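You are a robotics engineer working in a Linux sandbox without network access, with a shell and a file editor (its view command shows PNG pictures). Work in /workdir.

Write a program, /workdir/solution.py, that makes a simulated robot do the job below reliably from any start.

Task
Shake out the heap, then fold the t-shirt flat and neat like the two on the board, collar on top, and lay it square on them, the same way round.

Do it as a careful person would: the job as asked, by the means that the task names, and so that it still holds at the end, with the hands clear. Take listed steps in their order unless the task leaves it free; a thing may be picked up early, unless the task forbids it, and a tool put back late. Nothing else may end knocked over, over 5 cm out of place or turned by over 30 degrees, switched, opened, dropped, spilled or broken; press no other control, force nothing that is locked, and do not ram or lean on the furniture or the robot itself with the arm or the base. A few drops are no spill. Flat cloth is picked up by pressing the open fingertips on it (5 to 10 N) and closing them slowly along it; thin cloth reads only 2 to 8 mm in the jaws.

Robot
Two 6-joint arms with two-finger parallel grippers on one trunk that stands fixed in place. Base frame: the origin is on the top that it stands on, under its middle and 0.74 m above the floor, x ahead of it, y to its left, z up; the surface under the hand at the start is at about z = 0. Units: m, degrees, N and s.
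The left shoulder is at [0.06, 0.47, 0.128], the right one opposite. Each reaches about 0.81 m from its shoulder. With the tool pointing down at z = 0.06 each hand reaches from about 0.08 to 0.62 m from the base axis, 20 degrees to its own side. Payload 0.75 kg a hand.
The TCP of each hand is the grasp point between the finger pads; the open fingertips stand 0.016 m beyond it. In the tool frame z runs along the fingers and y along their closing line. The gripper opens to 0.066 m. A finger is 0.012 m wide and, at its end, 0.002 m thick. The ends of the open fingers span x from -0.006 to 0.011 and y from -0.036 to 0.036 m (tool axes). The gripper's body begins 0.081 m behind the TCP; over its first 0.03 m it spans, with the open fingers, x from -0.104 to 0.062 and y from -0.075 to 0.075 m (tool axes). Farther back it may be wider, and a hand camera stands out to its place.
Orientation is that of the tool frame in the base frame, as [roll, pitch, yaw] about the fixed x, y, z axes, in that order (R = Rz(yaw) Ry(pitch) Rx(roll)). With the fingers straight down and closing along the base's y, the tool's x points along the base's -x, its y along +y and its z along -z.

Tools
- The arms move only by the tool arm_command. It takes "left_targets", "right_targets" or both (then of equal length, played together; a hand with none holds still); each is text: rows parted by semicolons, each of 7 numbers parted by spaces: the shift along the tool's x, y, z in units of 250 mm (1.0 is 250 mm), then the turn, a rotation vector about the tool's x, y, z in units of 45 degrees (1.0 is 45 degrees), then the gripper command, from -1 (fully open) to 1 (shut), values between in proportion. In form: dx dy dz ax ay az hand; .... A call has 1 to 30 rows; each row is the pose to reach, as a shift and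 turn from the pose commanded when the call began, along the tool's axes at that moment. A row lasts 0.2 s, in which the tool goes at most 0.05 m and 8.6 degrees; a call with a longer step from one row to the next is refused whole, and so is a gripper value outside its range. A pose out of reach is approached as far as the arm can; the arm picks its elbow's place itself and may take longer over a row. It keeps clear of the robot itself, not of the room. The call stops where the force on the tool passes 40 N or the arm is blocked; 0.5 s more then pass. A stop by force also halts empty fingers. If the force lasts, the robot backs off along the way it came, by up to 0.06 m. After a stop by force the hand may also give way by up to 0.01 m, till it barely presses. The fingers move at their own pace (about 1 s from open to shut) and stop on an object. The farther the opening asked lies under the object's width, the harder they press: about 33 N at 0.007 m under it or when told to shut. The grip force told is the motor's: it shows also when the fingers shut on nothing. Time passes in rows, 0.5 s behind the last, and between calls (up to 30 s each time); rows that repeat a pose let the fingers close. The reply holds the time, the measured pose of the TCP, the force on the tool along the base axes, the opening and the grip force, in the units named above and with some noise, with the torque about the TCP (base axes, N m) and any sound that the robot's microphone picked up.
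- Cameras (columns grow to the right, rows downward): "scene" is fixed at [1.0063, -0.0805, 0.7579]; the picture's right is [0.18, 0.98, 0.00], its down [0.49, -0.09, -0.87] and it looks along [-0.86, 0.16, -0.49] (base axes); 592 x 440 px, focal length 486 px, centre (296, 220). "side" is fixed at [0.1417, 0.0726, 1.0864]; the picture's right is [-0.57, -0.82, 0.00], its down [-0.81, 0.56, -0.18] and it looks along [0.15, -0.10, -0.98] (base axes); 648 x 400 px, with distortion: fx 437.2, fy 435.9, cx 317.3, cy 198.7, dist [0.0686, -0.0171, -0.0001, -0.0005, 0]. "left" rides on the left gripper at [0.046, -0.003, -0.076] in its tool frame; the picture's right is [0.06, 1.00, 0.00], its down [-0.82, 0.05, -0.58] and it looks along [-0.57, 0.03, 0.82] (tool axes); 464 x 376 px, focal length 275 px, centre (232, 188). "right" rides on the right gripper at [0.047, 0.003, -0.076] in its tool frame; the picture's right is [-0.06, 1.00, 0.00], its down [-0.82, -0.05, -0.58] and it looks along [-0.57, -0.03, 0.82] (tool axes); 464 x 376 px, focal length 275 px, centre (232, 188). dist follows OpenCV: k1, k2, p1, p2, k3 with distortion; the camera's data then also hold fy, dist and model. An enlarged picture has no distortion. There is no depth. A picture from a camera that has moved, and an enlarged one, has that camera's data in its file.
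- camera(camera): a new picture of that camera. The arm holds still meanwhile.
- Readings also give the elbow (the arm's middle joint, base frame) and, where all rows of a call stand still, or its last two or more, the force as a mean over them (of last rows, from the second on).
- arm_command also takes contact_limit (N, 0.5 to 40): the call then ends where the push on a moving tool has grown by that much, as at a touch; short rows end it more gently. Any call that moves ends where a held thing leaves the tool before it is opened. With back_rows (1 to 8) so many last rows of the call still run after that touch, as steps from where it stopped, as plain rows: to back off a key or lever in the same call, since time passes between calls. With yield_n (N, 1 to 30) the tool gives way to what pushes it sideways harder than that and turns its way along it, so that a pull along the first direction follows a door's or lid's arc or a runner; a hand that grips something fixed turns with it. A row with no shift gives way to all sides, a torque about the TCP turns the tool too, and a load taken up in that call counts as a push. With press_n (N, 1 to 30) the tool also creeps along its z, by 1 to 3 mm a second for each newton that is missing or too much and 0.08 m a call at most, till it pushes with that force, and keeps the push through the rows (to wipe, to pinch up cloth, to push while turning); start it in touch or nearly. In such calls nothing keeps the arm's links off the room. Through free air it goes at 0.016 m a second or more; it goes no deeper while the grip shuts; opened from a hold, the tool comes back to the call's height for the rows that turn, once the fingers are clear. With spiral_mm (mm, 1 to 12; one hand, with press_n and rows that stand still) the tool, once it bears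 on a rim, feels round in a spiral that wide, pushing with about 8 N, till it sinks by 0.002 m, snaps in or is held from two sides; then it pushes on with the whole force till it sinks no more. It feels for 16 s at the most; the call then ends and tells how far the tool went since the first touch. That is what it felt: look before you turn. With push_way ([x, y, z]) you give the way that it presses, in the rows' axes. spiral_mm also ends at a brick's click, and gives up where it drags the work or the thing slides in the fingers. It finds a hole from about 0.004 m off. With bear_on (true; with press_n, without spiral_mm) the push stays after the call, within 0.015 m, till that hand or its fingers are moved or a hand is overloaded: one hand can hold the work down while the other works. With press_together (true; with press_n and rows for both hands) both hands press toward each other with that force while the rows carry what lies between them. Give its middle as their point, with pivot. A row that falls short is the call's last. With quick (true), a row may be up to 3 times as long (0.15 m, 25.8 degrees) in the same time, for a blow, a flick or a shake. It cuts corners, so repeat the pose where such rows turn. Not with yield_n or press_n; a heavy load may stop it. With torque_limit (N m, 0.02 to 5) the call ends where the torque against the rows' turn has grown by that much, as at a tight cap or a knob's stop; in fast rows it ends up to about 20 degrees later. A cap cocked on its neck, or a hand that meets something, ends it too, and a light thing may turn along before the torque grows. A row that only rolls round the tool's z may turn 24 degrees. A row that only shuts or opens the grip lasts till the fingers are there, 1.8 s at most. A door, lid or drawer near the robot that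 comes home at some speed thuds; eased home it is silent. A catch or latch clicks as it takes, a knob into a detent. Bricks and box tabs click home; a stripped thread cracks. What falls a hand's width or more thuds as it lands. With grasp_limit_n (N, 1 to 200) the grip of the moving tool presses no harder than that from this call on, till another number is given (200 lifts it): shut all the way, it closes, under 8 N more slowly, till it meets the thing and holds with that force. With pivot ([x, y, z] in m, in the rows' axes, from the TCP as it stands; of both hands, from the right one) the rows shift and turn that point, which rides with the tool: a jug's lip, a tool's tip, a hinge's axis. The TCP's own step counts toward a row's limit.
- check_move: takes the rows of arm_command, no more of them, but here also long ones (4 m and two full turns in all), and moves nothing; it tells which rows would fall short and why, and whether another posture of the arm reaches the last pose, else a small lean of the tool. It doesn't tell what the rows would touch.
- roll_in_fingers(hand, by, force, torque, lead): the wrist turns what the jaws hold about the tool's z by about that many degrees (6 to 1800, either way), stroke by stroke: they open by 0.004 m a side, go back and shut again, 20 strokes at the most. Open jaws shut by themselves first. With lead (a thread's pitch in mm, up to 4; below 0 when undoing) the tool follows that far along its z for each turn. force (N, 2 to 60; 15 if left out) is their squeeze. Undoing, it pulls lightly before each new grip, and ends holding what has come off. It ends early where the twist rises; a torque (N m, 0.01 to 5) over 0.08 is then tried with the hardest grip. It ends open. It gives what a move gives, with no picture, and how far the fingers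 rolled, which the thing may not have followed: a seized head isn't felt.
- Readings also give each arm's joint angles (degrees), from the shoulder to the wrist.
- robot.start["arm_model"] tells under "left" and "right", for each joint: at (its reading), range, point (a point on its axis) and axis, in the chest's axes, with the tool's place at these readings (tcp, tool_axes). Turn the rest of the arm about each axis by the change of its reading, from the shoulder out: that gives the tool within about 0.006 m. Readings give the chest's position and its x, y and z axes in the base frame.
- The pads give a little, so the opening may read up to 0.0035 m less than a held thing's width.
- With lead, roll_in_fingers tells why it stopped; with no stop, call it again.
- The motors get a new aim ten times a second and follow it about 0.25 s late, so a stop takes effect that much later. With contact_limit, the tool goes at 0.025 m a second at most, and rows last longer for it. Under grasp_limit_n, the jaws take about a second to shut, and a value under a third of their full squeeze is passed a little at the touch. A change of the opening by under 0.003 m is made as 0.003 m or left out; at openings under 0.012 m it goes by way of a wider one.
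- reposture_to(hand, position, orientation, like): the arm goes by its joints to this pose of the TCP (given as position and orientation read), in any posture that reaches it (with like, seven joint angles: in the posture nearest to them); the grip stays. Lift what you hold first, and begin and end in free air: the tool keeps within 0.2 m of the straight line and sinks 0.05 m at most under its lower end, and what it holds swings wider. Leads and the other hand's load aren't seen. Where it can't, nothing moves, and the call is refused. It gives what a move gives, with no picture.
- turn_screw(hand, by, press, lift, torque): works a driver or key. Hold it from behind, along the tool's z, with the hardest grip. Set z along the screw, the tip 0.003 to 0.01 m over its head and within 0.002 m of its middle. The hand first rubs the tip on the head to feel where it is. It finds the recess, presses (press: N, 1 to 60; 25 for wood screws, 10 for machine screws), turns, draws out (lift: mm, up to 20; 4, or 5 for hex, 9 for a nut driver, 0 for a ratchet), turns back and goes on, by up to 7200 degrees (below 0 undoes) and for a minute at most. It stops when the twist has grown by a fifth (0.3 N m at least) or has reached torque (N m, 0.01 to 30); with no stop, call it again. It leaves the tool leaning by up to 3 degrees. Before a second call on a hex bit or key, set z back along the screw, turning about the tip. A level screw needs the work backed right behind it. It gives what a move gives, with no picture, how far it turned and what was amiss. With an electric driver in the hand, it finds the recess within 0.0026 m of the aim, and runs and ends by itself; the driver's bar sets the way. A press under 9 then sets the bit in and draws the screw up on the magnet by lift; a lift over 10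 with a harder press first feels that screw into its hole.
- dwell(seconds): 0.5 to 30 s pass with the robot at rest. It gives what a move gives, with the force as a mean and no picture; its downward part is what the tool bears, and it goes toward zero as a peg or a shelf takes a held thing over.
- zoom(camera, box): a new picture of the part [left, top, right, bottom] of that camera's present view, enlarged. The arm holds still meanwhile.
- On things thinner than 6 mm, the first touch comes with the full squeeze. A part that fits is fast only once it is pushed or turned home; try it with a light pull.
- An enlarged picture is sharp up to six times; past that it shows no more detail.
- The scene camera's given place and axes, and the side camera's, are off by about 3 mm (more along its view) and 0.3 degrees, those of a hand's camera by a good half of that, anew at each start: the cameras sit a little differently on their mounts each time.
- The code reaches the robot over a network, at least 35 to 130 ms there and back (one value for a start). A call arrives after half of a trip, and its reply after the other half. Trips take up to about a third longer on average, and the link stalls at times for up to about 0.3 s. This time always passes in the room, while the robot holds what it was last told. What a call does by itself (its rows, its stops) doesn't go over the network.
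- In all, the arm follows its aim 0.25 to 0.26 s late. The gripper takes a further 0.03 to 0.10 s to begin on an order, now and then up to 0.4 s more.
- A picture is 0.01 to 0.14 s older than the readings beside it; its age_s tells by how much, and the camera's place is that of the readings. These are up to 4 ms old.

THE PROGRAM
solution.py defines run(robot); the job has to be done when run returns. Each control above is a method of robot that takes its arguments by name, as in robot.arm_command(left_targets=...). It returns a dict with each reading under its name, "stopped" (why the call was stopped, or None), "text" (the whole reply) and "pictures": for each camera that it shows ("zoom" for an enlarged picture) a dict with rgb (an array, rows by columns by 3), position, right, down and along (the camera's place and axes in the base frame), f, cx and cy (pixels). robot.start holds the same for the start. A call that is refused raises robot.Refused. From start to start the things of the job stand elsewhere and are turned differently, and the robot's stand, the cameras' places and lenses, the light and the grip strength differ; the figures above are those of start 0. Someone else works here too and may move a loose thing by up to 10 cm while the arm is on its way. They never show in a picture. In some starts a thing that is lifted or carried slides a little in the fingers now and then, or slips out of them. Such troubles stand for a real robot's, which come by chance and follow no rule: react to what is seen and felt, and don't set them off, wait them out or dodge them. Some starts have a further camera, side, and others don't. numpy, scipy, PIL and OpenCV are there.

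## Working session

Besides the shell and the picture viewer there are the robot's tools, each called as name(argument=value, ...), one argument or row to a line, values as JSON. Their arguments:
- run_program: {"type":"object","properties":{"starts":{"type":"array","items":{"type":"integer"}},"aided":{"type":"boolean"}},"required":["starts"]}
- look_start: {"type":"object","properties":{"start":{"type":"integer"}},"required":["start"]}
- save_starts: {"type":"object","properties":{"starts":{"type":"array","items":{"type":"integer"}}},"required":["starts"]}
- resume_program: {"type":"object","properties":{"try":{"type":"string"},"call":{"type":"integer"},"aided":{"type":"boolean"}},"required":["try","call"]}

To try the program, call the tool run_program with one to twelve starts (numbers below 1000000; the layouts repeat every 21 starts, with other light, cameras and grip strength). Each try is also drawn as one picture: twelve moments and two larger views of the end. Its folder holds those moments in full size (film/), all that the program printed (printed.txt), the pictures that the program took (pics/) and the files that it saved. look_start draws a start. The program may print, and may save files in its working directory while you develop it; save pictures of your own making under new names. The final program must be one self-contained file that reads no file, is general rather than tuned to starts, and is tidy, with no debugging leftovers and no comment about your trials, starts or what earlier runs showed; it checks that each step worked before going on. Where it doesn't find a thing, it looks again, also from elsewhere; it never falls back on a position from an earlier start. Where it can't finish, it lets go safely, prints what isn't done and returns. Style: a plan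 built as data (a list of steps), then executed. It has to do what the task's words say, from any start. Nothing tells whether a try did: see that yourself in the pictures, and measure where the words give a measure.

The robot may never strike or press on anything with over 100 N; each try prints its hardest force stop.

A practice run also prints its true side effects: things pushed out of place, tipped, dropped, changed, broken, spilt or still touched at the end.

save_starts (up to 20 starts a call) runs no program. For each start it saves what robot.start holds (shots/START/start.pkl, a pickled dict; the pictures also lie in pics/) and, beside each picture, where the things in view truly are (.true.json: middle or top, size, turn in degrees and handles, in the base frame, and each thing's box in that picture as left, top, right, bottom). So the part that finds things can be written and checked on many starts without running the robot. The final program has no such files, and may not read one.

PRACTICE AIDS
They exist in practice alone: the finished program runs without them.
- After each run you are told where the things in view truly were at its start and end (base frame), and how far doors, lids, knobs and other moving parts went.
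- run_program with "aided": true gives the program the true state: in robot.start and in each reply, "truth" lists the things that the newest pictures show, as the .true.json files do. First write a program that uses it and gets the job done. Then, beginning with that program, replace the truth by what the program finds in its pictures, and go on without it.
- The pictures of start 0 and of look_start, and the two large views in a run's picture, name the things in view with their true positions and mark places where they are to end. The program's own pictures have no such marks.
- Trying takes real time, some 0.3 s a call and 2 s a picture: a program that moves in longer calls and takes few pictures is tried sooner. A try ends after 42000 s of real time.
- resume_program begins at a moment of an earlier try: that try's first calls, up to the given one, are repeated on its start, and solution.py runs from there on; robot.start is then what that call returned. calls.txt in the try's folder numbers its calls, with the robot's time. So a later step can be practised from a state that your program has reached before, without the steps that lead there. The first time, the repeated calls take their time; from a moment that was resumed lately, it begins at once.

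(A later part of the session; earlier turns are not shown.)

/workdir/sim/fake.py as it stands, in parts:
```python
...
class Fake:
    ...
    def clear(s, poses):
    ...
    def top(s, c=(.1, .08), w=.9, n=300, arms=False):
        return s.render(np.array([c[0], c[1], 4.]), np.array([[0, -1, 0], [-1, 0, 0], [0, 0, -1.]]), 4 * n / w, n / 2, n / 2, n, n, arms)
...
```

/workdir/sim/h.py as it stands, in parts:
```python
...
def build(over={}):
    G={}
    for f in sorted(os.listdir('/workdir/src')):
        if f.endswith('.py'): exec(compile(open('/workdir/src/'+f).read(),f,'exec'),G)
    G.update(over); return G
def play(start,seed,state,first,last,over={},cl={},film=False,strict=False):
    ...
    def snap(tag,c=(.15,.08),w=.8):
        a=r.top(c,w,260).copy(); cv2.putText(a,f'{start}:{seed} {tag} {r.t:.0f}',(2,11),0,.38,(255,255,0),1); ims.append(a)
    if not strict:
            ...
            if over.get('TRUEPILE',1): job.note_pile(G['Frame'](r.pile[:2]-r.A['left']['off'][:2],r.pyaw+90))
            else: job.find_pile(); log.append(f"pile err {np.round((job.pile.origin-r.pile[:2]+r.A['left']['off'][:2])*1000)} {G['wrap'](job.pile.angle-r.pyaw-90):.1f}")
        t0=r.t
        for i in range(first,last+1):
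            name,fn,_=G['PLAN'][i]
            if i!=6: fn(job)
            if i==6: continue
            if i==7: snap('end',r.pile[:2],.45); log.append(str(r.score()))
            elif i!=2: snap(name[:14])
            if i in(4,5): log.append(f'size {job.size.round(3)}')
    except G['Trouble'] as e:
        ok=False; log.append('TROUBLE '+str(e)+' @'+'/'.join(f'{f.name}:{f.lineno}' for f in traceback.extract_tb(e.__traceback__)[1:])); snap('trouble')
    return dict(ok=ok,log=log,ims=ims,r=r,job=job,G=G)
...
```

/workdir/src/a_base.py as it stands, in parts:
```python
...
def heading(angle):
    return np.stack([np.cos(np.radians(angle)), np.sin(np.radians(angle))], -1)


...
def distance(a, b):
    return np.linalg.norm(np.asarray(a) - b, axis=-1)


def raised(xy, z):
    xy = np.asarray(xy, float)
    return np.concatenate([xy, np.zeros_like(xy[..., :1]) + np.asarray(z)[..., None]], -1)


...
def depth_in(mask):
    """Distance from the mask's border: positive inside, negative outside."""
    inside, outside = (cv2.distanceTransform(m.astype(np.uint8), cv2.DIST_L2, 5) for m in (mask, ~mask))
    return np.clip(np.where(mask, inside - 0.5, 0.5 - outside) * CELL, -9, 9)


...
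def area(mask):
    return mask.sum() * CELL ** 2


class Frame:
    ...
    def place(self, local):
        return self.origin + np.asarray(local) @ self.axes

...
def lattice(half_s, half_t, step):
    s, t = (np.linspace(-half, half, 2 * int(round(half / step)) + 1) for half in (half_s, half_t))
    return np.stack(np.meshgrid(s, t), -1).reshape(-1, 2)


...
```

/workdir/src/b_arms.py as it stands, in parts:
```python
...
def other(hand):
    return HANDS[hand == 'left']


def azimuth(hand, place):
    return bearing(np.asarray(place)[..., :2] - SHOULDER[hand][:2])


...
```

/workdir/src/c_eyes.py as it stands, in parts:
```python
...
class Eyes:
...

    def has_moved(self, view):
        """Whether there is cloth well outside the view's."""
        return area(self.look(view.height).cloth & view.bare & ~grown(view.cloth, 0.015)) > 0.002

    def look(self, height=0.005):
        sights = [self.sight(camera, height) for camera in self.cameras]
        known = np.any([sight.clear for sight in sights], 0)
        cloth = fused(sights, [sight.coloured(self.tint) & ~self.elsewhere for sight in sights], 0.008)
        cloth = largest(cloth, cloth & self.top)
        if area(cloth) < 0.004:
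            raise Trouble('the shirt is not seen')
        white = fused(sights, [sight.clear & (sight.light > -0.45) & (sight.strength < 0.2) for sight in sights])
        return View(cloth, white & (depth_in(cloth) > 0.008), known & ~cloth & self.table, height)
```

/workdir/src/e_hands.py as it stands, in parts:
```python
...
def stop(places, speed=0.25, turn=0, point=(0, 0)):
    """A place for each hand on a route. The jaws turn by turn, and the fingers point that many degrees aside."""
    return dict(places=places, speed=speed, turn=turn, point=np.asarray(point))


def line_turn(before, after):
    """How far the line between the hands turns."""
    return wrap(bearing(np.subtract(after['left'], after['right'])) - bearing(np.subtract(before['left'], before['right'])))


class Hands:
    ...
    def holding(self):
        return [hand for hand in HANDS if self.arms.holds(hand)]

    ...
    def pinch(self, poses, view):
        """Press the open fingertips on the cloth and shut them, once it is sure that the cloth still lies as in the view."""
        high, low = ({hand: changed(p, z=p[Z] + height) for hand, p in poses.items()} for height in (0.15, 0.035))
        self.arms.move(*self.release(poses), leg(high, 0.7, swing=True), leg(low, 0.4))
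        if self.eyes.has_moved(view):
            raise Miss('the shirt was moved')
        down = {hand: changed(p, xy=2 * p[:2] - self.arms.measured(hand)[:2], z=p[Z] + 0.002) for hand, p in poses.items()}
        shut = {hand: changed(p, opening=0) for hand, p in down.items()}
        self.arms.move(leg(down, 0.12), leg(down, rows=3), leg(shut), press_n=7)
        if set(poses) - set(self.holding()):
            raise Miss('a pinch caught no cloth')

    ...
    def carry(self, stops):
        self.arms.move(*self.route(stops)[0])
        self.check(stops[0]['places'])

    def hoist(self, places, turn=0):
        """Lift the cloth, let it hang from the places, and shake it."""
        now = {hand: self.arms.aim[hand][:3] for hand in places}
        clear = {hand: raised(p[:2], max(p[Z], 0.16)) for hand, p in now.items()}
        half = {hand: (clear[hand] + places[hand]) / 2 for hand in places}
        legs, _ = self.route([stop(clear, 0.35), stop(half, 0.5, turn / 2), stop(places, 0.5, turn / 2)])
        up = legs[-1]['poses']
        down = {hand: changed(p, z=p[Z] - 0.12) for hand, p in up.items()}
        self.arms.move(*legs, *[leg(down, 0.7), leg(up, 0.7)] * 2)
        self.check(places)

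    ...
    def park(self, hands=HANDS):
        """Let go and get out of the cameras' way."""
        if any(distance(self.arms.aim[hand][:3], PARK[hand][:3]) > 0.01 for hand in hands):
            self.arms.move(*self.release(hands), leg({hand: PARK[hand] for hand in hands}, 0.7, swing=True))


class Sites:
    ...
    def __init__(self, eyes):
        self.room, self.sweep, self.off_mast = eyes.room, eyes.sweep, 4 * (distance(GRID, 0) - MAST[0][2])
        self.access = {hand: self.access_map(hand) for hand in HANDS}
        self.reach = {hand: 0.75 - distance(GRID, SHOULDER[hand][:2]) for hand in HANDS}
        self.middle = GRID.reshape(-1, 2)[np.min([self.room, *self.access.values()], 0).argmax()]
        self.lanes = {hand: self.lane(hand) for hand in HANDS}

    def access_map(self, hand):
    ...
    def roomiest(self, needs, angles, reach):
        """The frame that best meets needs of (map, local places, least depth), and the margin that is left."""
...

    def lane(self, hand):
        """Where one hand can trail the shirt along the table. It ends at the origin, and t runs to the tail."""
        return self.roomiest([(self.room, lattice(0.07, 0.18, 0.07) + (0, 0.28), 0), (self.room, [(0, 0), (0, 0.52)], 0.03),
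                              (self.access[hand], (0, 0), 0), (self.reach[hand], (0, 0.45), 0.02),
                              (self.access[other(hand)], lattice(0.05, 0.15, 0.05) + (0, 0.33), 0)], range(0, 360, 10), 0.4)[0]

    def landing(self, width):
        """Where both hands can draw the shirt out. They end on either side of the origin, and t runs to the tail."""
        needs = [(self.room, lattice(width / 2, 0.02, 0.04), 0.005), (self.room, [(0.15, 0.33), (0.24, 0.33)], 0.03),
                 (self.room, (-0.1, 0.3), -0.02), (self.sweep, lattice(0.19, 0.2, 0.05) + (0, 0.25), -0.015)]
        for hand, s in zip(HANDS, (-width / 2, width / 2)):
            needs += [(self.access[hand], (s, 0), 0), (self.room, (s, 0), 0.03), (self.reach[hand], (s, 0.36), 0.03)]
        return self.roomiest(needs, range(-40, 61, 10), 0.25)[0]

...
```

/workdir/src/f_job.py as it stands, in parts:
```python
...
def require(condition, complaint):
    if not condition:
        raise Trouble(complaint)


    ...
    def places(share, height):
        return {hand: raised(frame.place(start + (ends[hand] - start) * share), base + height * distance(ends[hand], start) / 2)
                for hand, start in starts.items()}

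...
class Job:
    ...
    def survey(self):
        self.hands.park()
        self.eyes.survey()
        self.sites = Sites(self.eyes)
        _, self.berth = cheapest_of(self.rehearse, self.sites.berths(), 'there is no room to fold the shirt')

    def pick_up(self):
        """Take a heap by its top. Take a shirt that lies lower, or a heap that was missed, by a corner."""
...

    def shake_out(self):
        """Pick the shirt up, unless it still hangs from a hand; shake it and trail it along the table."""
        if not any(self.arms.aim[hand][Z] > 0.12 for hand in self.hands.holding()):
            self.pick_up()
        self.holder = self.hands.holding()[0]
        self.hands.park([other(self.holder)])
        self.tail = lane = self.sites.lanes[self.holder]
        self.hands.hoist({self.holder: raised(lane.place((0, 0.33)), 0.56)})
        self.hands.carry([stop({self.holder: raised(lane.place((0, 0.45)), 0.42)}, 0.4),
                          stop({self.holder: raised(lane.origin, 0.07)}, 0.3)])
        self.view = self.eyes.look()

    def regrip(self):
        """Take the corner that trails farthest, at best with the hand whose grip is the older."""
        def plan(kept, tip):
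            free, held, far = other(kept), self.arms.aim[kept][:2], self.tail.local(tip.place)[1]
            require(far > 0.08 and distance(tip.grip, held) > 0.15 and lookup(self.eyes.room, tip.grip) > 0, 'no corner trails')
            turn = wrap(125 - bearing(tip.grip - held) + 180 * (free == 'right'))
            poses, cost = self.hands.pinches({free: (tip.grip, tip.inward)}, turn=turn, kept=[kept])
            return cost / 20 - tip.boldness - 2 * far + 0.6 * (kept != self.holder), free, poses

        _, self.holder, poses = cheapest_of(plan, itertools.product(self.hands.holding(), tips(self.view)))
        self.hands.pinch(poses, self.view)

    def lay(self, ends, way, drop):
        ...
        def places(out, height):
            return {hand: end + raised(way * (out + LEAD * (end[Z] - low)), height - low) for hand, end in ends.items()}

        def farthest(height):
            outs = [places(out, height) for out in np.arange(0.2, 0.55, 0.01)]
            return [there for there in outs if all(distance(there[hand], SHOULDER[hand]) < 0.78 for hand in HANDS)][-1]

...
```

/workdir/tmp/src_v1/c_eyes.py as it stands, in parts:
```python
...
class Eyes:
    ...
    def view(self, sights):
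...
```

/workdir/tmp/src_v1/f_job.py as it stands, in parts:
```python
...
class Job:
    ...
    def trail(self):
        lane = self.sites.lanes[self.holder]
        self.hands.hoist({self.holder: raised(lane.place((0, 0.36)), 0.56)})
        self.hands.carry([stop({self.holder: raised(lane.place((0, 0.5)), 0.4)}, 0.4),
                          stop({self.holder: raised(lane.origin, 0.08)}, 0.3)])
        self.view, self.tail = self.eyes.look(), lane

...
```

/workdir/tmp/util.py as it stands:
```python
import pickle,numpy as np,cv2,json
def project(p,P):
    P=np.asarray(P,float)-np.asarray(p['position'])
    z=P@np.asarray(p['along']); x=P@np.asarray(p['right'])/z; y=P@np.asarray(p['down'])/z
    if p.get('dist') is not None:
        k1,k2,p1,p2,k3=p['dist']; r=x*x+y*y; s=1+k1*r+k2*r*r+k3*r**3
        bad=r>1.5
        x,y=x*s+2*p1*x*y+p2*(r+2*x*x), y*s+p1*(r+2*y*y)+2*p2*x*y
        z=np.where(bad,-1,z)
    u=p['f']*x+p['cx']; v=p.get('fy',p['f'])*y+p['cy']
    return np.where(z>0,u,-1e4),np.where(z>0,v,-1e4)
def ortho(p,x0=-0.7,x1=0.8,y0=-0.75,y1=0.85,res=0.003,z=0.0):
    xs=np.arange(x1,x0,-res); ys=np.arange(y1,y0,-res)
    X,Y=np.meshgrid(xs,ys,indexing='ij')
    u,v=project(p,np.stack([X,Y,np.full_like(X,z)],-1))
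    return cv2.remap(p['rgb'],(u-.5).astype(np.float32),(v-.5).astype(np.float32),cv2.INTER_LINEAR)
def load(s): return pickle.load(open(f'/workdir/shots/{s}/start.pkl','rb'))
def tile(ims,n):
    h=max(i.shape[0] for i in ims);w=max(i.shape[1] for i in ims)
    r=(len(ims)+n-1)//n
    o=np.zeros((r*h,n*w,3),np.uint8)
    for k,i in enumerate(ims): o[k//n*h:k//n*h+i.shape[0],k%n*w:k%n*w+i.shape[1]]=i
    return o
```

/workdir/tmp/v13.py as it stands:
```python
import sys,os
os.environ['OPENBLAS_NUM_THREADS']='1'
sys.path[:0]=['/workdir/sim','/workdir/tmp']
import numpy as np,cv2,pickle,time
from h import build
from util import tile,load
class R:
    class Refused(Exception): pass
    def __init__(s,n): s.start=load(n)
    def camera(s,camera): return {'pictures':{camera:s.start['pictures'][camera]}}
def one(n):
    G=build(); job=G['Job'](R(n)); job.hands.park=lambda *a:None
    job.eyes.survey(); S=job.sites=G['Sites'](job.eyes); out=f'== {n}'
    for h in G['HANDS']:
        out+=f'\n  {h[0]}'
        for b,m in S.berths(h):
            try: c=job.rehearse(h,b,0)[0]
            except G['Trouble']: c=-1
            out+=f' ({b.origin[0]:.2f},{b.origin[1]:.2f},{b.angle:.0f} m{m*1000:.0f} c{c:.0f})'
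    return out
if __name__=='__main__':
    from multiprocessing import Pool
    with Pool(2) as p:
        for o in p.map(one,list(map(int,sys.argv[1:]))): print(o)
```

View /workdir/tmp/o.png

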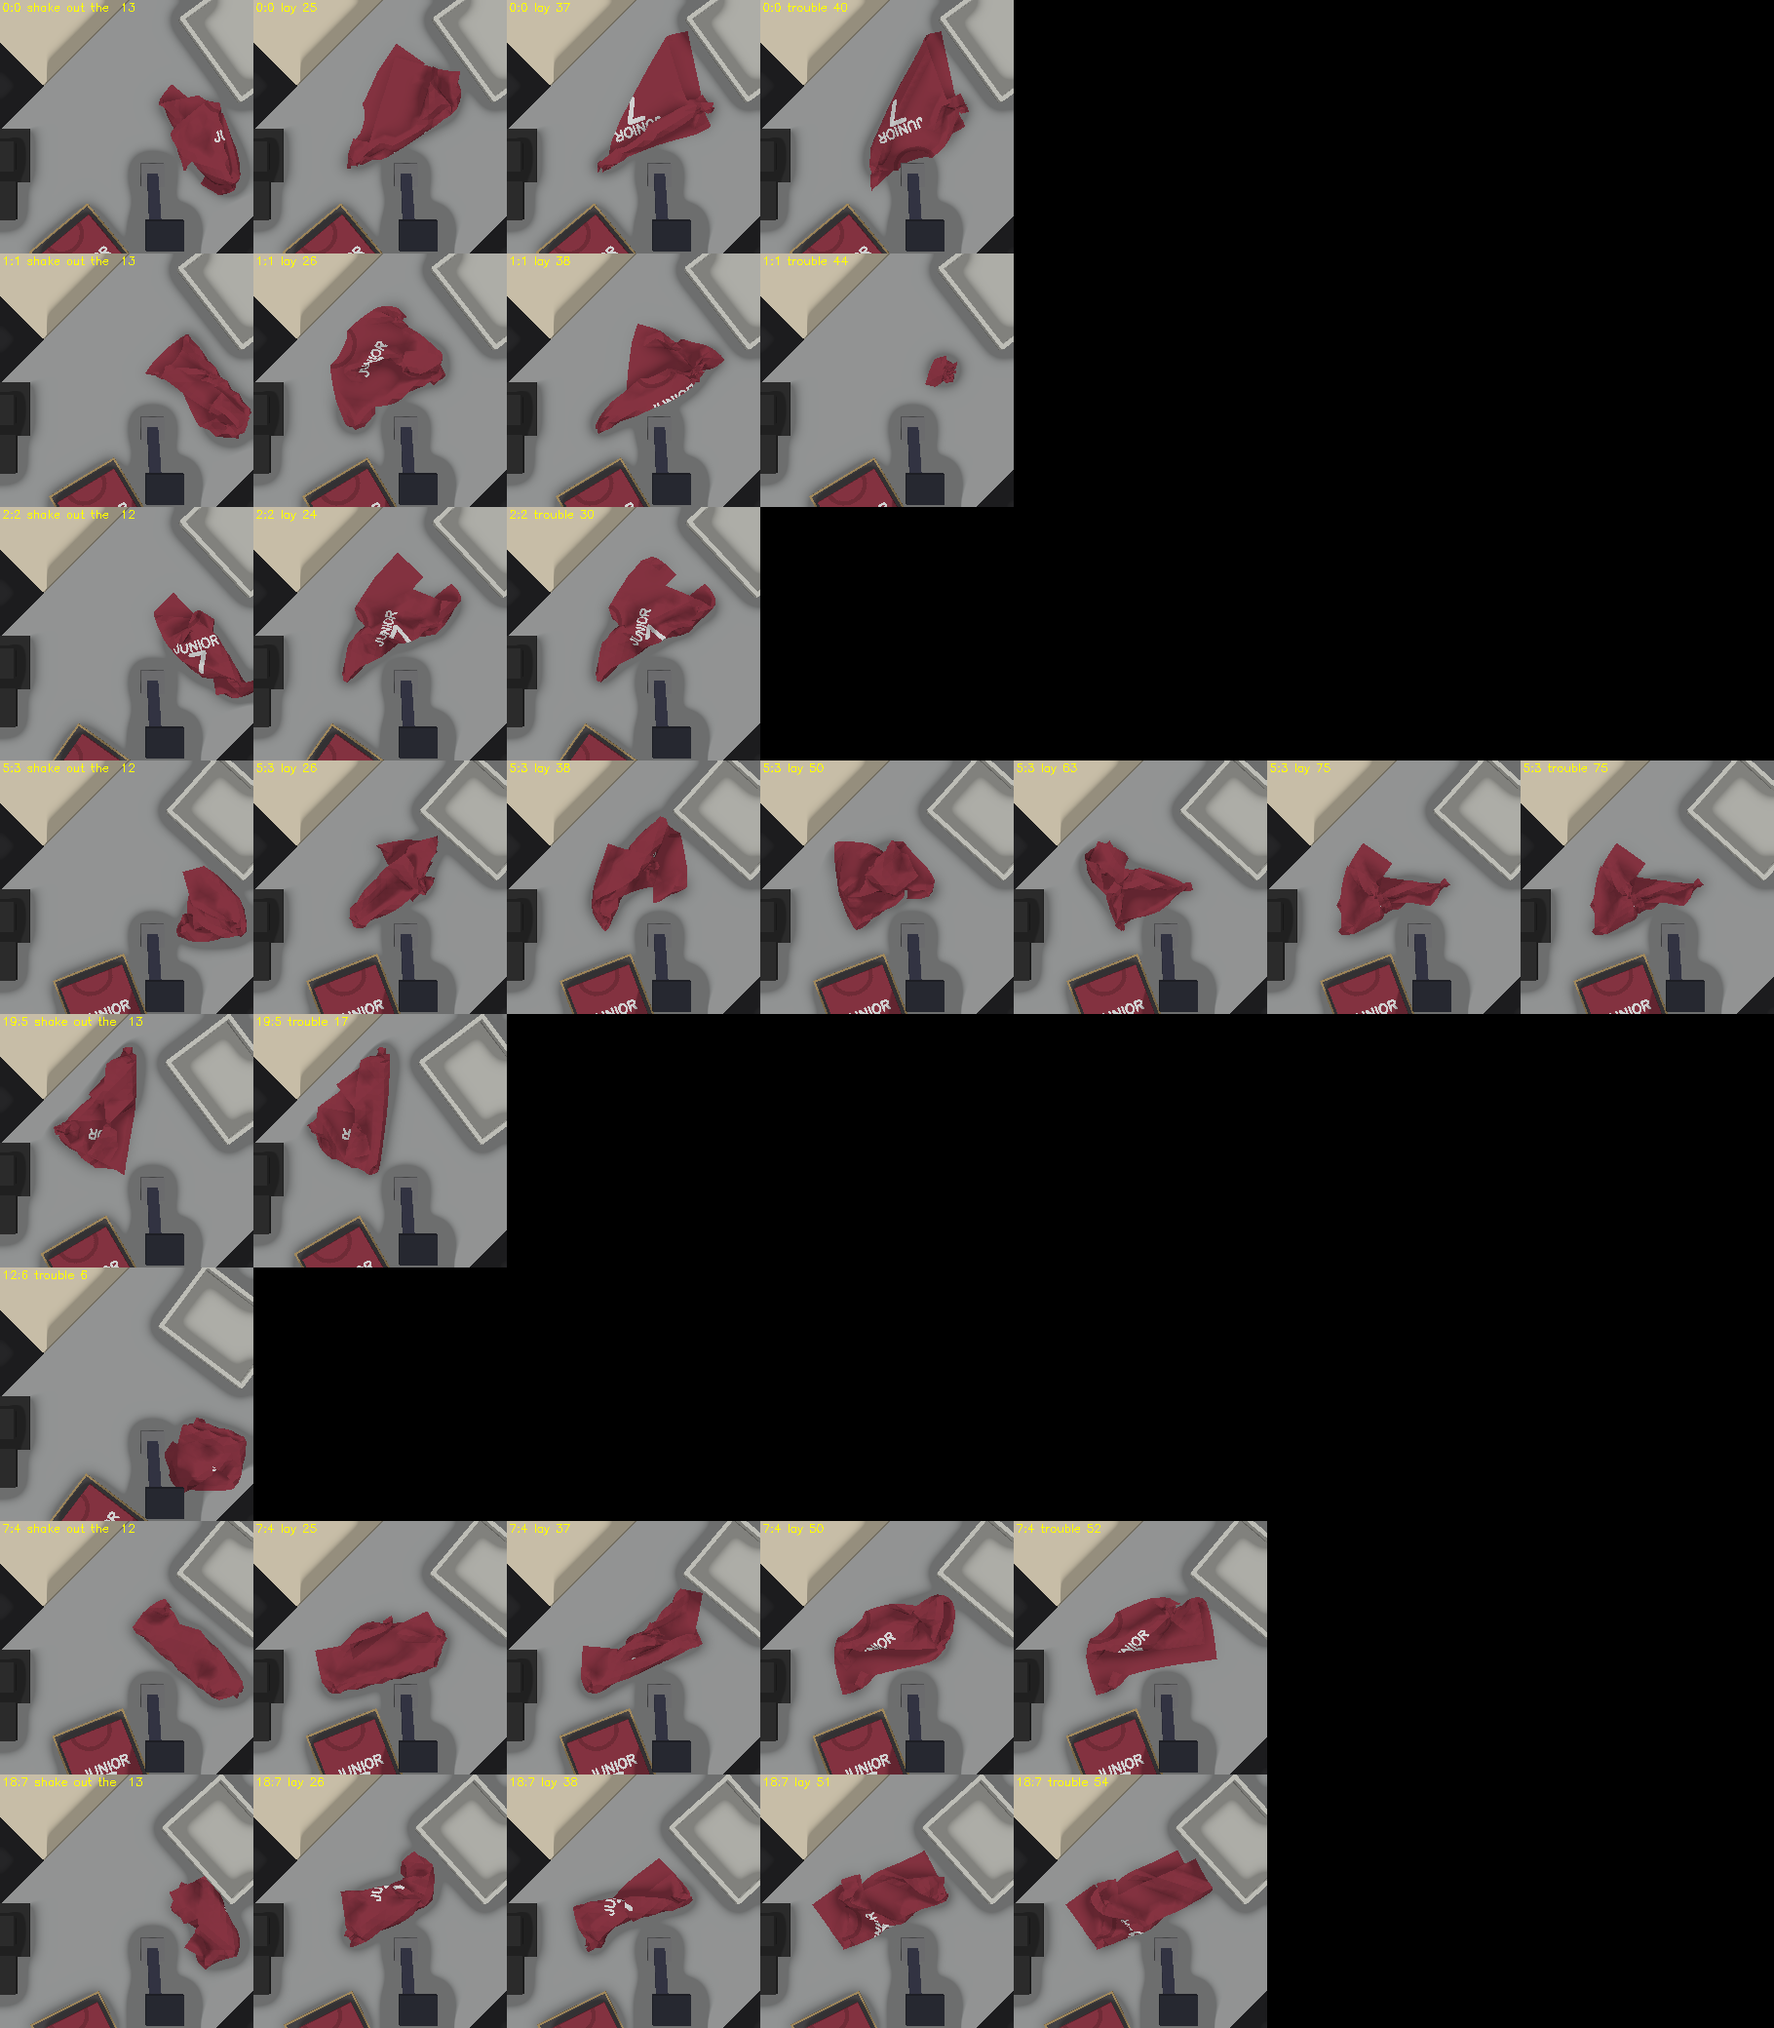

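```bash
cd /workdir; python - <<'E'
s=open('src/c_eyes.py').read()
a=s.index('    def has_moved'); b=s.index('    def look(')
s=s[:a]+'''    def has_moved(self, view, places):
        """Whether the cloth's outline near the places is no longer the view's."""
        now, near = self.look(view.height), np.any([distance(GRID, place[:2]) < 0.1 for place in places], 0)
        differs = (now.cloth & (depth_in(view.bare) > 0.012)) | (now.bare & (depth_in(view.cloth) > 0.012))
        return area(differs & near) > 0.0015

'''+s[b:]
open('src/c_eyes.py','w').write(s)
s=open('src/e_hands.py').read()
s=s.replace("self.eyes.has_moved(view)","self.eyes.has_moved(view, poses.values())")
s=s.replace("        self.lanes = {hand: self.lane(hand) for hand in HANDS}\n","")
a=s.index('    def lane('); b=s.index('    def landing(')
s=s[:a]+'''    @functools.cache
    def lane(self, hand, length):
        """Where one hand can trail that length of cloth along the table. It ends at the origin, and t runs to the tail."""
        tail = lattice(0.06, 0.09, 0.045) + (0, length - 0.02)
        return self.roomiest([(self.room, np.vstack([tail, lattice(0.05, 0.1, 0.05) + (0, 0.18)]), 0), (self.room, (0, 0), 0.03),
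                              (self.access[hand], (0, 0), 0), (self.reach[hand], (0, length), 0.02),
                              (self.access[other(hand)], tail, 0)], range(0, 360, 10), 0.4)[0]

'''+s[b:]
s=s.replace("(self.room, (-0.1, 0.3), -0.02)","(self.room, (-0.11, 0.3), 0 if width > 0.42 else -0.03)")
open('src/e_hands.py','w').write(s)
s=open('src/f_job.py').read()
a=s.index('    def shake_out'); b=s.index('    def regrip(')
s=s[:a]+'''    def trail(self, length):
        """Shake the shirt in one hand and trail it along the table. It hangs about that long."""
        self.hands.park([other(self.holder)])
        self.tail = lane = self.sites.lane(self.holder, length)
        self.hands.hoist({self.holder: raised(lane.place((0, length - 0.1)), length + 0.13)})
        self.hands.carry([stop({self.holder: raised(lane.place((0, length)), length + 0.03)}, 0.4),
                          stop({self.holder: raised(lane.origin, 0.07)}, 0.3)])
        self.view = self.eyes.look()

    def shake_out(self):
        """Pick the shirt up, unless it still hangs from a hand, and shake it; then shake it by the corner that hung lowest."""
        if not any(self.arms.aim[hand][Z] > 0.12 for hand in self.hands.holding()):
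            self.pick_up()
        self.holder = self.hands.holding()[0]
        self.trail(0.33 if len(self.tried) == 1 else 0.46)
        self.regrip()
        self.trail(0.48)

'''+s[b:]
s=s.replace("far + 0.6 * (kept != self.holder)","far + 0.3 * (kept != self.holder)")
open('src/f_job.py','w').write(s)
s=open('sim/h.py').read()
s=s.replace("    ok=True\n","    tr=G['Job'].trail\n    def tr2(self,*a): tr(self,*a); snap('trail')\n    G['Job'].trail=tr2\n    ok=True\n").replace("elif i!=2:","elif i>2:").replace("r.top(c,w,260)","r.top(c,w,over.get('PX',200))")
open('sim/h.py','w').write(s)
E
cd sim; time python h.py 1 2 heap 0:0 1:1 2:2 5:3 19:5 12:8 7:4 18:7 WHY=1 HEAP_TOP=0.035 | cut -c1-900
```

```text
0:0 t=31 awake=26 calls=26 wall=13 [([0.19, 0.04], -54), [-0.0, -0.7], ['no corner trails', -0.9, -1.0, -0.7, 'no corner trails'], [-1.4, 'no corner trails', 'no corner trails', -0.9, 'no corner trails'], {'left': ([0.15, 0.33, 0.49], -1.0, 19), 'right': ([0.38, -0.06, 0.49], 0.33, 33)}, 'TROUBLE there is no room for the hands @spread:170/draw_out:162/lay2:43/lay:151/hoist:99/route:83/ch2:37/cheapest:42'] []
1:1 t=87 awake=82 calls=62 wall=37 [([0.2, 0.02], -57), [0.1, -0.8], ['no corner trails', -0.9, -0.9, 'no corner trails', -0.6, 'no corner trails'], ['no corner trails', -0.6, -1.1, -0.8, 'no corner trails', 'no corner trails', -0.5, 'no corner trails', 'no corner trails'], ['no corner trails', 'no corner trails', -0.5, -0.2, 'no corner trails', 'no corner trails', -0.8, -0.4], ['no corner trails', 'no corner trails', -0.9, -0.8, -0.5, -0.6, -0.5, 'no corner trails', 'no corner trails', -0.6, -0.5, -0.4, -0.4, 'no corner trails'], ['no corner trails', 'no corner trails', 'no corner trails', -0.2, -0.1, 'no corner trails', 'no corner trails', 'no corner trails', 'no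 corner trails', 'no corner trails', -0.5, 'no corner trails'], ['no corner trails', 'no corner trails', 'no corner trails', 'no corner trails', 'no corner trails', -0.5, 'no corner trails', 'no corner trails'], 'TROUBLE the sh
2:2 t=31 awake=26 calls=27 wall=13 [([0.23, 0.02], -51), [-0.2, -0.7], ['no corner trails', -0.9, 'no corner trails', 'no corner trails', 'no corner trails', 'no corner trails'], ['no corner trails', -1.2, -1.1, -0.9, -0.6, 'no corner trails', 'no corner trails'], {'left': ([0.17, 0.32, 0.49], -1.0, 10), 'right': ([0.38, -0.04, 0.49], 0.336, 14)}, 'TROUBLE there is no room for the hands @spread:170/draw_out:162/lay2:43/lay:151/hoist:99/route:83/ch2:37/cheapest:42'] []
5:3 t=12 awake=7 calls=13 wall=6 [([0.15, 0.07], -63), [-0.0, -0.7], ['no corner trails', 'no corner trails', 'no corner trails', 'no corner trails', 'no corner trails', 'no corner trails'], 'TROUBLE there is no way to take hold of the shirt @shake_out:124/regrip:136/co2:31/cheapest_of:20/soft:23/require:11'] []
19:5 t=30 awake=26 calls=26 wall=11 [([0.15, 0.06], -63), [-0.1, -0.6], [-1.0, -0.8, -0.8, 'no corner trails', -0.5, 'no corner trails'], ['no corner trails', -1.3, -0.9, -0.8, -0.6, -0.6, -0.8], {'left': ([0.11, 0.38, 0.49], -1.0, 18), 'right': ([0.33, 0.0, 0.49], 0.291, 38)}, 'TROUBLE there is no room for the hands @spread:170/draw_out:162/lay2:43/lay:151/hoist:99/route:83/ch2:37/cheapest:42'] []
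12:8 t=43 awake=38 calls=34 wall=18 [([0.16, 0.07], -51), [-0.1, -0.6], [-0.9, 'no corner trails', 'no corner trails', 'no corner trails', 'no corner trails'], [-0.9, -1.0, 'no corner trails', 'no corner trails', -0.7, -0.4, -0.5, 'no corner trails'], ['no corner trails', -0.6, 'no corner trails', -0.4, 'no corner trails', 'no corner trails', -0.0, 'no corner trails', -0.9, 'no corner trails', -0.7, -0.5, 'no corner trails', 'no corner trails'], {'left': ([0.18, 0.32, 0.49], -1.0, 1), 'right': ([0.31, 0.03, 0.49], 0.286, 6)}, 'TROUBLE there is no room for the hands @spread:170/draw_out:162/lay2:43/lay:151/hoist:99/route:83/ch2:37/cheapest:42'] [(17.3, 'JOINT JUMP right [ 65.  43.  37.  -0.  73. -25.] [ 65.  12.  82.  -0.  62. -21.]')]
7:4 t=61 awake=57 calls=46 wall=25 [([0.15, 0.05], -69), [-0.1, -0.7], ['no corner trails', -0.9, -0.9, 'no corner trails', -0.9, -0.5], ['no corner trails', -1.0, -0.7, 'no corner trails', -0.8, 'no corner trails', -0.6], ['no corner trails', 'no corner trails', 'no corner trails', -0.2, 'no corner trails', 'no corner trails', 'no corner trails', -0.6], {'left': ([0.03, 0.19, 0.03], 0.031, 65), 'right': ([0.22, 0.33, 0.0], -1.0, 4)}, {'left': ([0.03, 0.19, 0.03], 0.031, 65), 'right': ([0.23, 0.28, 0.0], -1.0, 1)}, ['no corner trails', 'there is no room for t', 'no corner trails', 'no corner trails', 'there is no room for t', 'no corner trails', -0.4, 'no corner trails', 'no corner trails', -0.3], ['no corner trails', 'no corner trails', 'no corner trails', 'no corner trails', 'no corner trails', 'no corner trails', 'no corner trails', 'no corner trails', 'no corner trails', 'no corner t
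18:7 t=31 awake=26 calls=26 wall=11 [([0.16, 0.06], -54), [-0.1, -0.6], [-0.8, -0.8, 'no corner trails', -0.7, 'no corner trails', 'no corner trails'], [-1.2, 'no corner trails', 'no corner trails', -0.9, -0.7, 'no corner trails', -0.2], {'left': ([0.13, 0.36, 0.49], -1.0, 14), 'right': ([0.34, -0.01, 0.49], 0.304, 12)}, 'TROUBLE there is no room for the hands @spread:170/draw_out:162/lay2:43/lay:151/hoist:99/route:83/ch2:37/cheapest:42'] []
real	1m7.678s
user	2m12.281s
sys	0m0.659s
```

```bash
cd /workdir; python - <<'E'
s=open('src/e_hands.py').read()
s=s.replace('''        half = {hand: (clear[hand] + places[hand]) / 2 for hand in places}
''','''        half = {hand: (clear[hand] + places[hand]) / 2 for hand in places}
        for hand, place in half.items():
            place[:2] += heading(azimuth(hand, place)) * max(0.27 - distance(place[:2], SHOULDER[hand][:2]), 0)
''')
s=s.replace('''(self.reach[hand], (s, 0.36), 0.03)]
        return self.roomiest(needs, range(-40''','''(self.reach[hand], (s, 0.36), 0.03),
                      (-self.reach[hand], [(s, 0.1), (s, 0.2)], -0.54), (-self.reach[hand], (s, 0.36), -0.43)]
        return self.roomiest(needs, range(-40''')
s=s.replace("(self.sweep, lattice(0.19, 0.2, 0.05) + (0, 0.25), -0.015)]","(self.sweep, lattice(0.16, 0.15, 0.05) + (0, 0.2), -0.02)]")
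s=s.replace("(self.room, [(0.15, 0.33), (0.24, 0.33)], 0.03),","(self.room, [(0.12, 0.33), (0.12 if width > 0.34 else 0.24, 0.33)], 0.02),")
open('src/e_hands.py','w').write(s)
s=open('src/f_job.py').read()
a=s.index('        def farthest(height)'); b=s.index('    def landing(')
s=s[:a]+'''        def in_reach(height):
            found = [there for there in (places(out, height) for out in np.arange(0.2, 0.55, 0.01))
                     if all(distance(there[hand], SHOULDER[hand]) < 0.78 and distance(there[hand][:2], SHOULDER[hand][:2]) > 0.31 for hand in HANDS)]
            require(found, 'there is no room to hang the shirt')
            return found

        hanging = in_reach(0.49)[0]
        self.hands.hoist(hanging, line_turn({hand: self.arms.aim[hand][:2] for hand in HANDS}, {hand: hanging[hand][:2] for hand in HANDS}))
        self.hands.carry([stop(in_reach(drop + 0.06)[-1], 0.35), stop(in_reach(drop)[-1], 0.2), stop(ends, 0.25)])
        self.view = self.eyes.look()

'''+s[b:]
open('src/f_job.py','w').write(s)
E
cat > tmp/v14.py <<'E'
from v13 import *
def one(n):
    G=build(); job=G['Job'](R(n)); job.hands.park=lambda *a:None
    job.survey(); S=job.sites; im=np.dstack([job.eyes.table*110+40]*3).astype('u1').copy()
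    P=lambda p: tuple(int(v) for v in ((np.asarray(p)-G['ORIGIN'])/G['CELL'])[::-1])
    def poly(f,pts,col,closed=True): cv2.polylines(im,[np.array([P(f.place(p)) for p in pts])],closed,col,2)
    for w,col in ((.3,(255,0,0)),(.36,(255,160,0)),(.5,(255,255,0))):
        f=S.landing(w); poly(f,[(-w/2,.36),(-w/2,0),(w/2,0),(w/2,.36)],col,False)
    for h,L,col in (('right',.33,(0,255,0)),('left',.48,(0,200,255)),('right',.48,(0,120,0))):
        f=S.lane(h,L); poly(f,[(0,0),(0,L)],col); cv2.circle(im,P(f.origin),6,col,-1)
    poly(job.berth,[(.1,-.22),(.1,.22),(-.168,.2),(-.265,.135),(-.168,.05),(-.168,-.22)],(255,0,255))
    for h in G['HANDS']: cv2.circle(im,P(G['SHOULDER'][h][:2]),44,(0,0,0),1)
    im=im[::-1,::-1][:380].copy(); cv2.putText(im,str(n),(3,20),0,.7,(255,255,255),1); return cv2.resize(im,None,fx=.8,fy=.8)
if __name__=='__main__':
    from multiprocessing import Pool
    with Pool(2) as p: cv2.imwrite('/workdir/tmp/o.png',tile(p.map(one,list(map(int,sys.argv[1:]))),4)[...,::-1])
E
cd tmp; python v14.py 0 1 2 5 12 18 19 7 && echo ok
```

```text
ok
```

View /workdir/tmp/o.png

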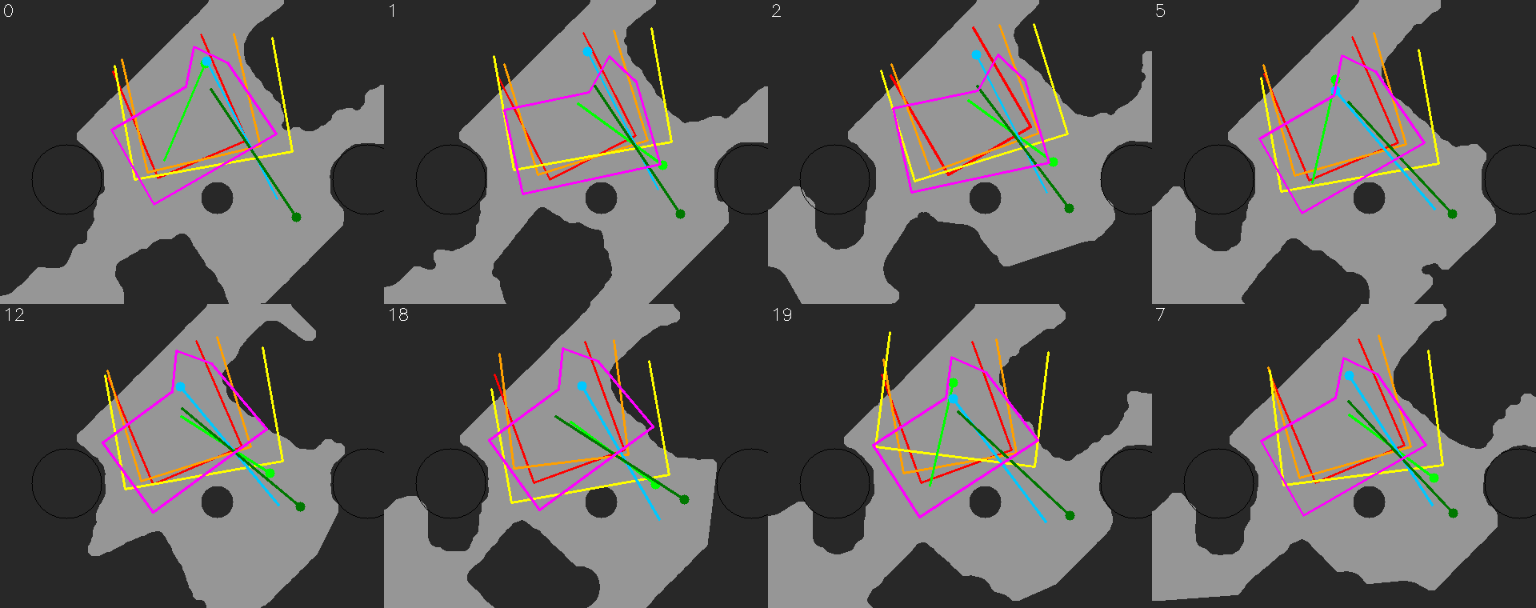

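```bash
cd /workdir; python - <<'E'
s=open('src/e_hands.py').read()
s=s.replace("(self.access[other(hand)], tail, 0)], range(0, 360, 10), 0.4)[0]","(self.access[other(hand)], tail, 0)], range(-70, 1, 10) if hand == 'left' else range(40, 111, 10), 0.4)[0]")
open('src/e_hands.py','w').write(s)
E
cd tmp; python v14.py 0 1 2 5 12 18 19 7 && cp o.png o2.png; cd ../sim;  time python h.py 1 2 heap 0:0 1:1 2:2 5:3 19:5 12:8 7:4 18:7 HEAP_TOP=0.035 | cut -c1-500
```

```text
0:0 t=41 awake=37 calls=33 wall=15 ['TROUBLE the shirt was moved @spread:171/regrip:137/pinch:63'] []
1:1 t=78 awake=74 calls=57 wall=33 ['TROUBLE the shirt was moved @spread:171/regrip:137/pinch:63'] []
2:2 t=88 awake=83 calls=63 wall=34 ['TROUBLE the shirt does not open @spread:174'] []
5:3 t=12 awake=7 calls=13 wall=6 ['TROUBLE there is no way to take hold of the shirt @shake_out:124/regrip:136/co2:31/cheapest_of:20/soft:23/require:11'] []
19:5 t=44 awake=40 calls=34 wall=15 ['TROUBLE a move was stopped: force @spread:171/regrip:137/pinch:66/move:176/send:203'] [(43.6, 'overstretch'), (43.7, 'FORCE STOP left')]
12:8 t=26 awake=22 calls=23 wall=27 ['TROUBLE there is no way to take hold of the shirt @spread:171/regrip:136/co2:31/cheapest_of:20/soft:23/require:11'] []
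7:4 t=52 awake=48 calls=41 wall=26 ['TROUBLE the shirt was moved @spread:171/regrip:137/pinch:63'] []
18:7 t=81 awake=77 calls=58 wall=50 ['TROUBLE the shirt was moved @spread:171/regrip:137/pinch:63'] []
real	2m6.951s
user	3m24.952s
sys	0m0.516s
```

View /workdir/tmp/o.png

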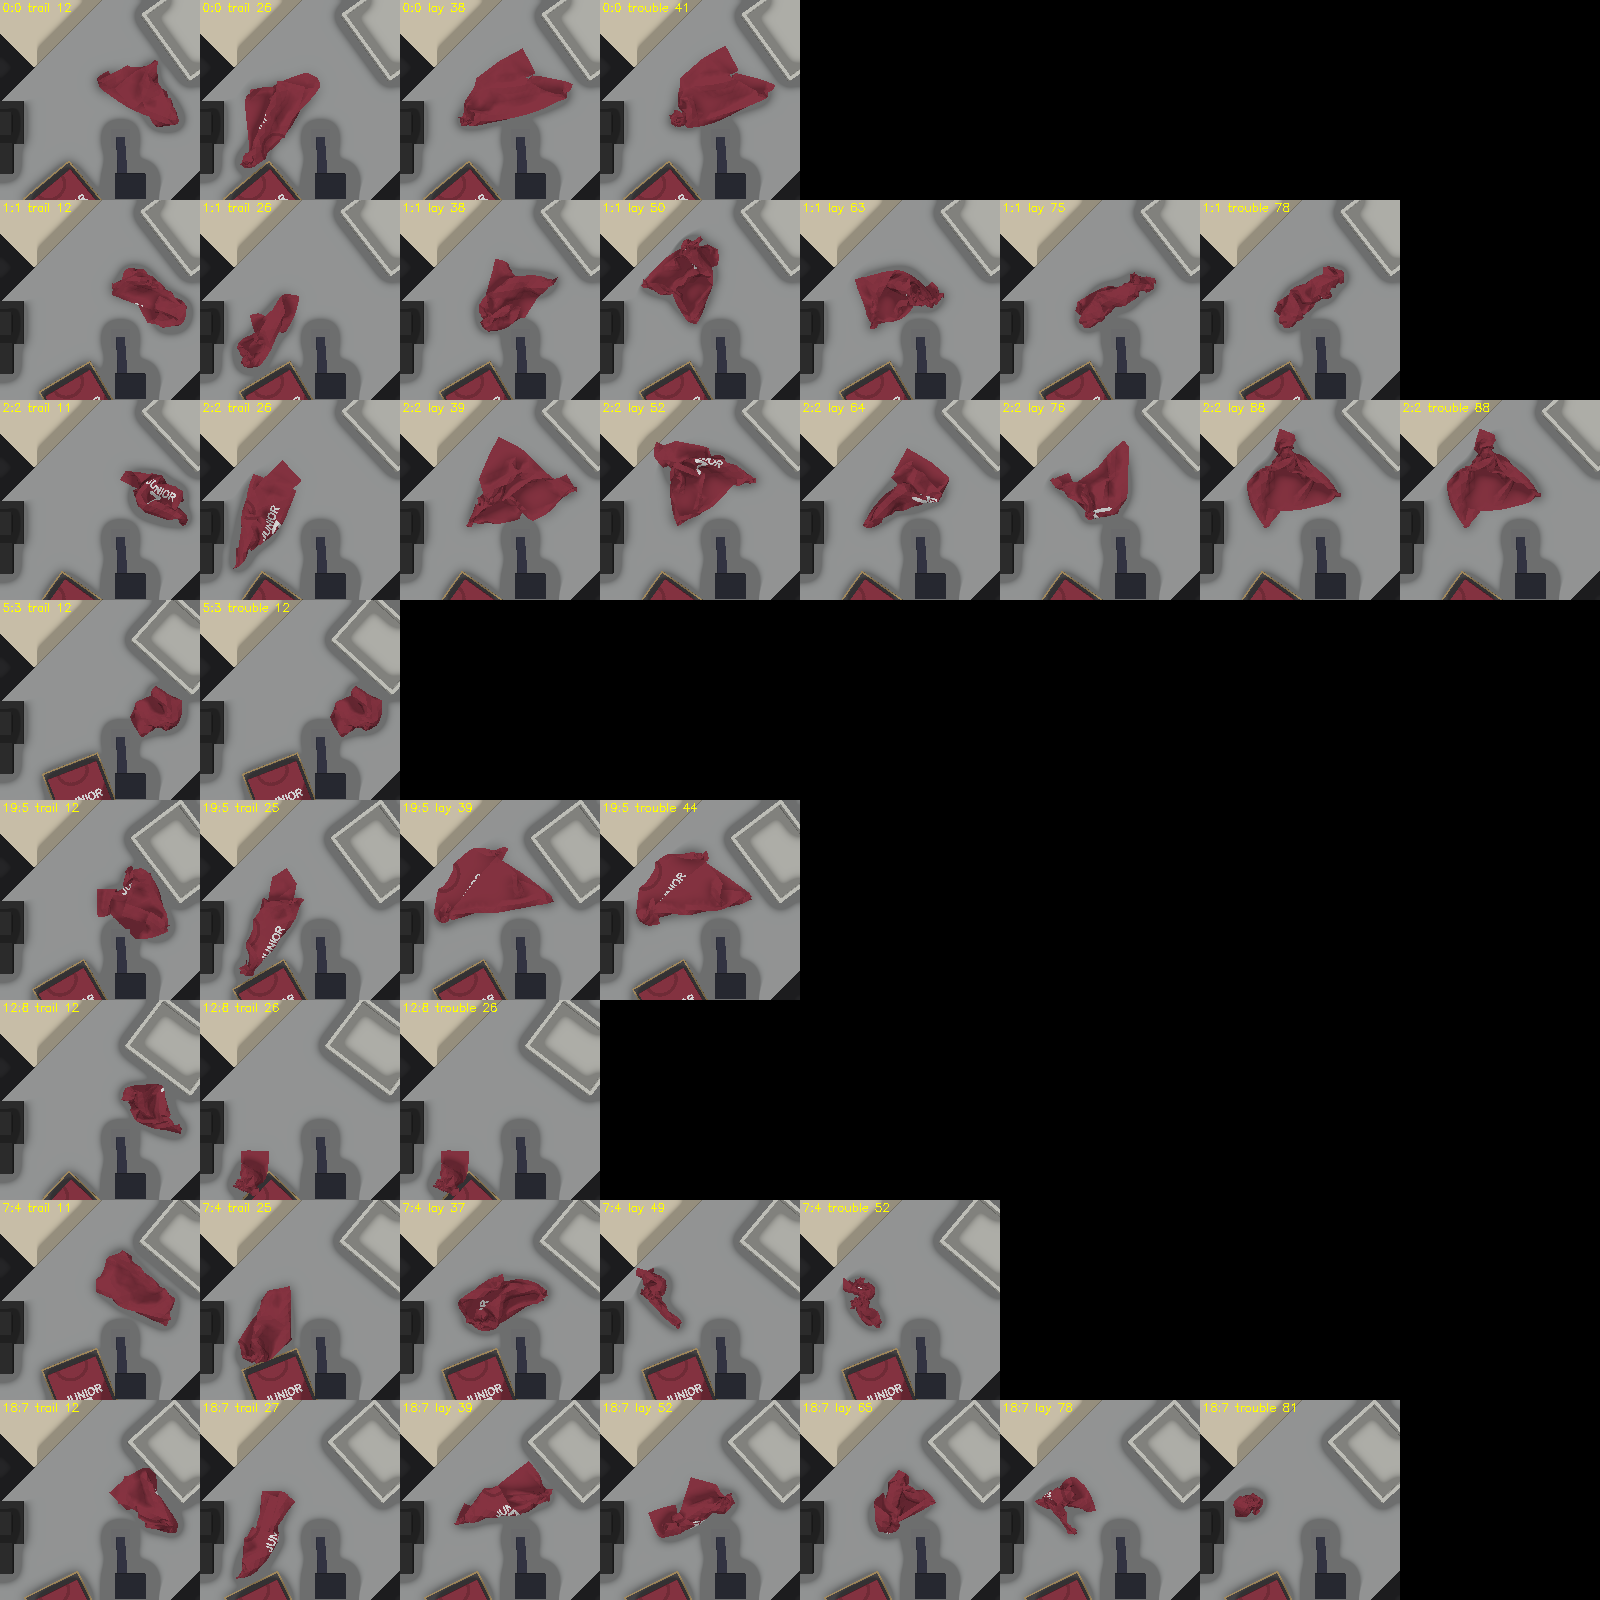

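```bash
cd /workdir; python - <<'E'
s=open('src/e_hands.py').read()
s=s.replace("if self.eyes.has_moved(view, poses.values()):","if not self.holding() and self.eyes.has_moved(view, poses.values()):")
open('src/e_hands.py','w').write(s)
E
grep -n "th\b\|def " sim/cloth.py | head -60
```

```text
5:def mesh(h=0.018, double=True, P=PAT):
8:    def vid(key, p):
12:        def body(i, j):
18:        def slv(sg, i, j):
23:        def quad(a, b, c, d, k):
37:def broad(X:'v',V:'v',T:'i',nt:int,TE:'i',E:'i',own:'i',LO:'v',HI:'v',head:'i',nxt:'i',ent:'i',stamp:'i',CP:'i',cap:int,UV:'v',vm:'v',tau:float,rad:float,cell:float):
112:def narrow(X:'v',V:'v',CP:'i',nc:int,CI:'i',CW:'v',CN:'v',UV:'v',tau:float,th:float,mar:float):
162:        if dd+min(vn,0.0)*tau>th+mar: continue
168:        CN[n]=vec(vx(nn),vy(nn),vz(nn),min(th,dd+0.0002))
173:def sub(X:'v',P:'v',V:'v',W:'f',n:int,E:'i',EL:'v',ne:int,B:'i',BK:'v',nb:int,CI:'i',CW:'v',CN:'v',nc:int,AI:'i',AV:'v',na:int,TI:'i',TD:'f',ntet:int,
253:def obst(X:'v',n:int,O:'v',no:int,GZ:'f',PN:'v',th:float):
280:        GZ[i]=dot(x,bn)+min(th-best,0.0004)
283:def v4(a):
285:class Cloth:
286:    def __init__(s, h=0.018, double=True, bend=0.02, mu=0.5, mug=0.5, th=0.0025, shear=0.25, comp=0.05):
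288:        s.mu, s.mug, s.th, s.bend = mu, mug, th, bend
305:    def flat(s, c=(0, 0), ang=0, up=True):
308:    def boxes(s, bs):
310:    def step(s, ai=None, target=None, tet=(), T=0.02, dt=0.001, inner=4):
318:        nc = broad(s.X, s.V, s.T, len(s.T), s.TE, s.E, s.own, s.LO, s.HI, s.head, s.nxt, s.ent, s.stamp, s.CP, s.cap, s.UV, vm, T, s.th + 0.002, s.h * 1.7)
320:            m = narrow(s.X, s.V, s.CP, nc, s.CI, s.CW, s.CN, s.UV, inner * dt, s.th, 0.0008)
321:            obst(s.X, s.n, s.O, len(s.O), s.GZ, s.PN, s.th / 2)
326:def raster(Q:'v',T:'i',nt:int,Z:'f',ID:'i',BA:'v',w:int,h:int):
```

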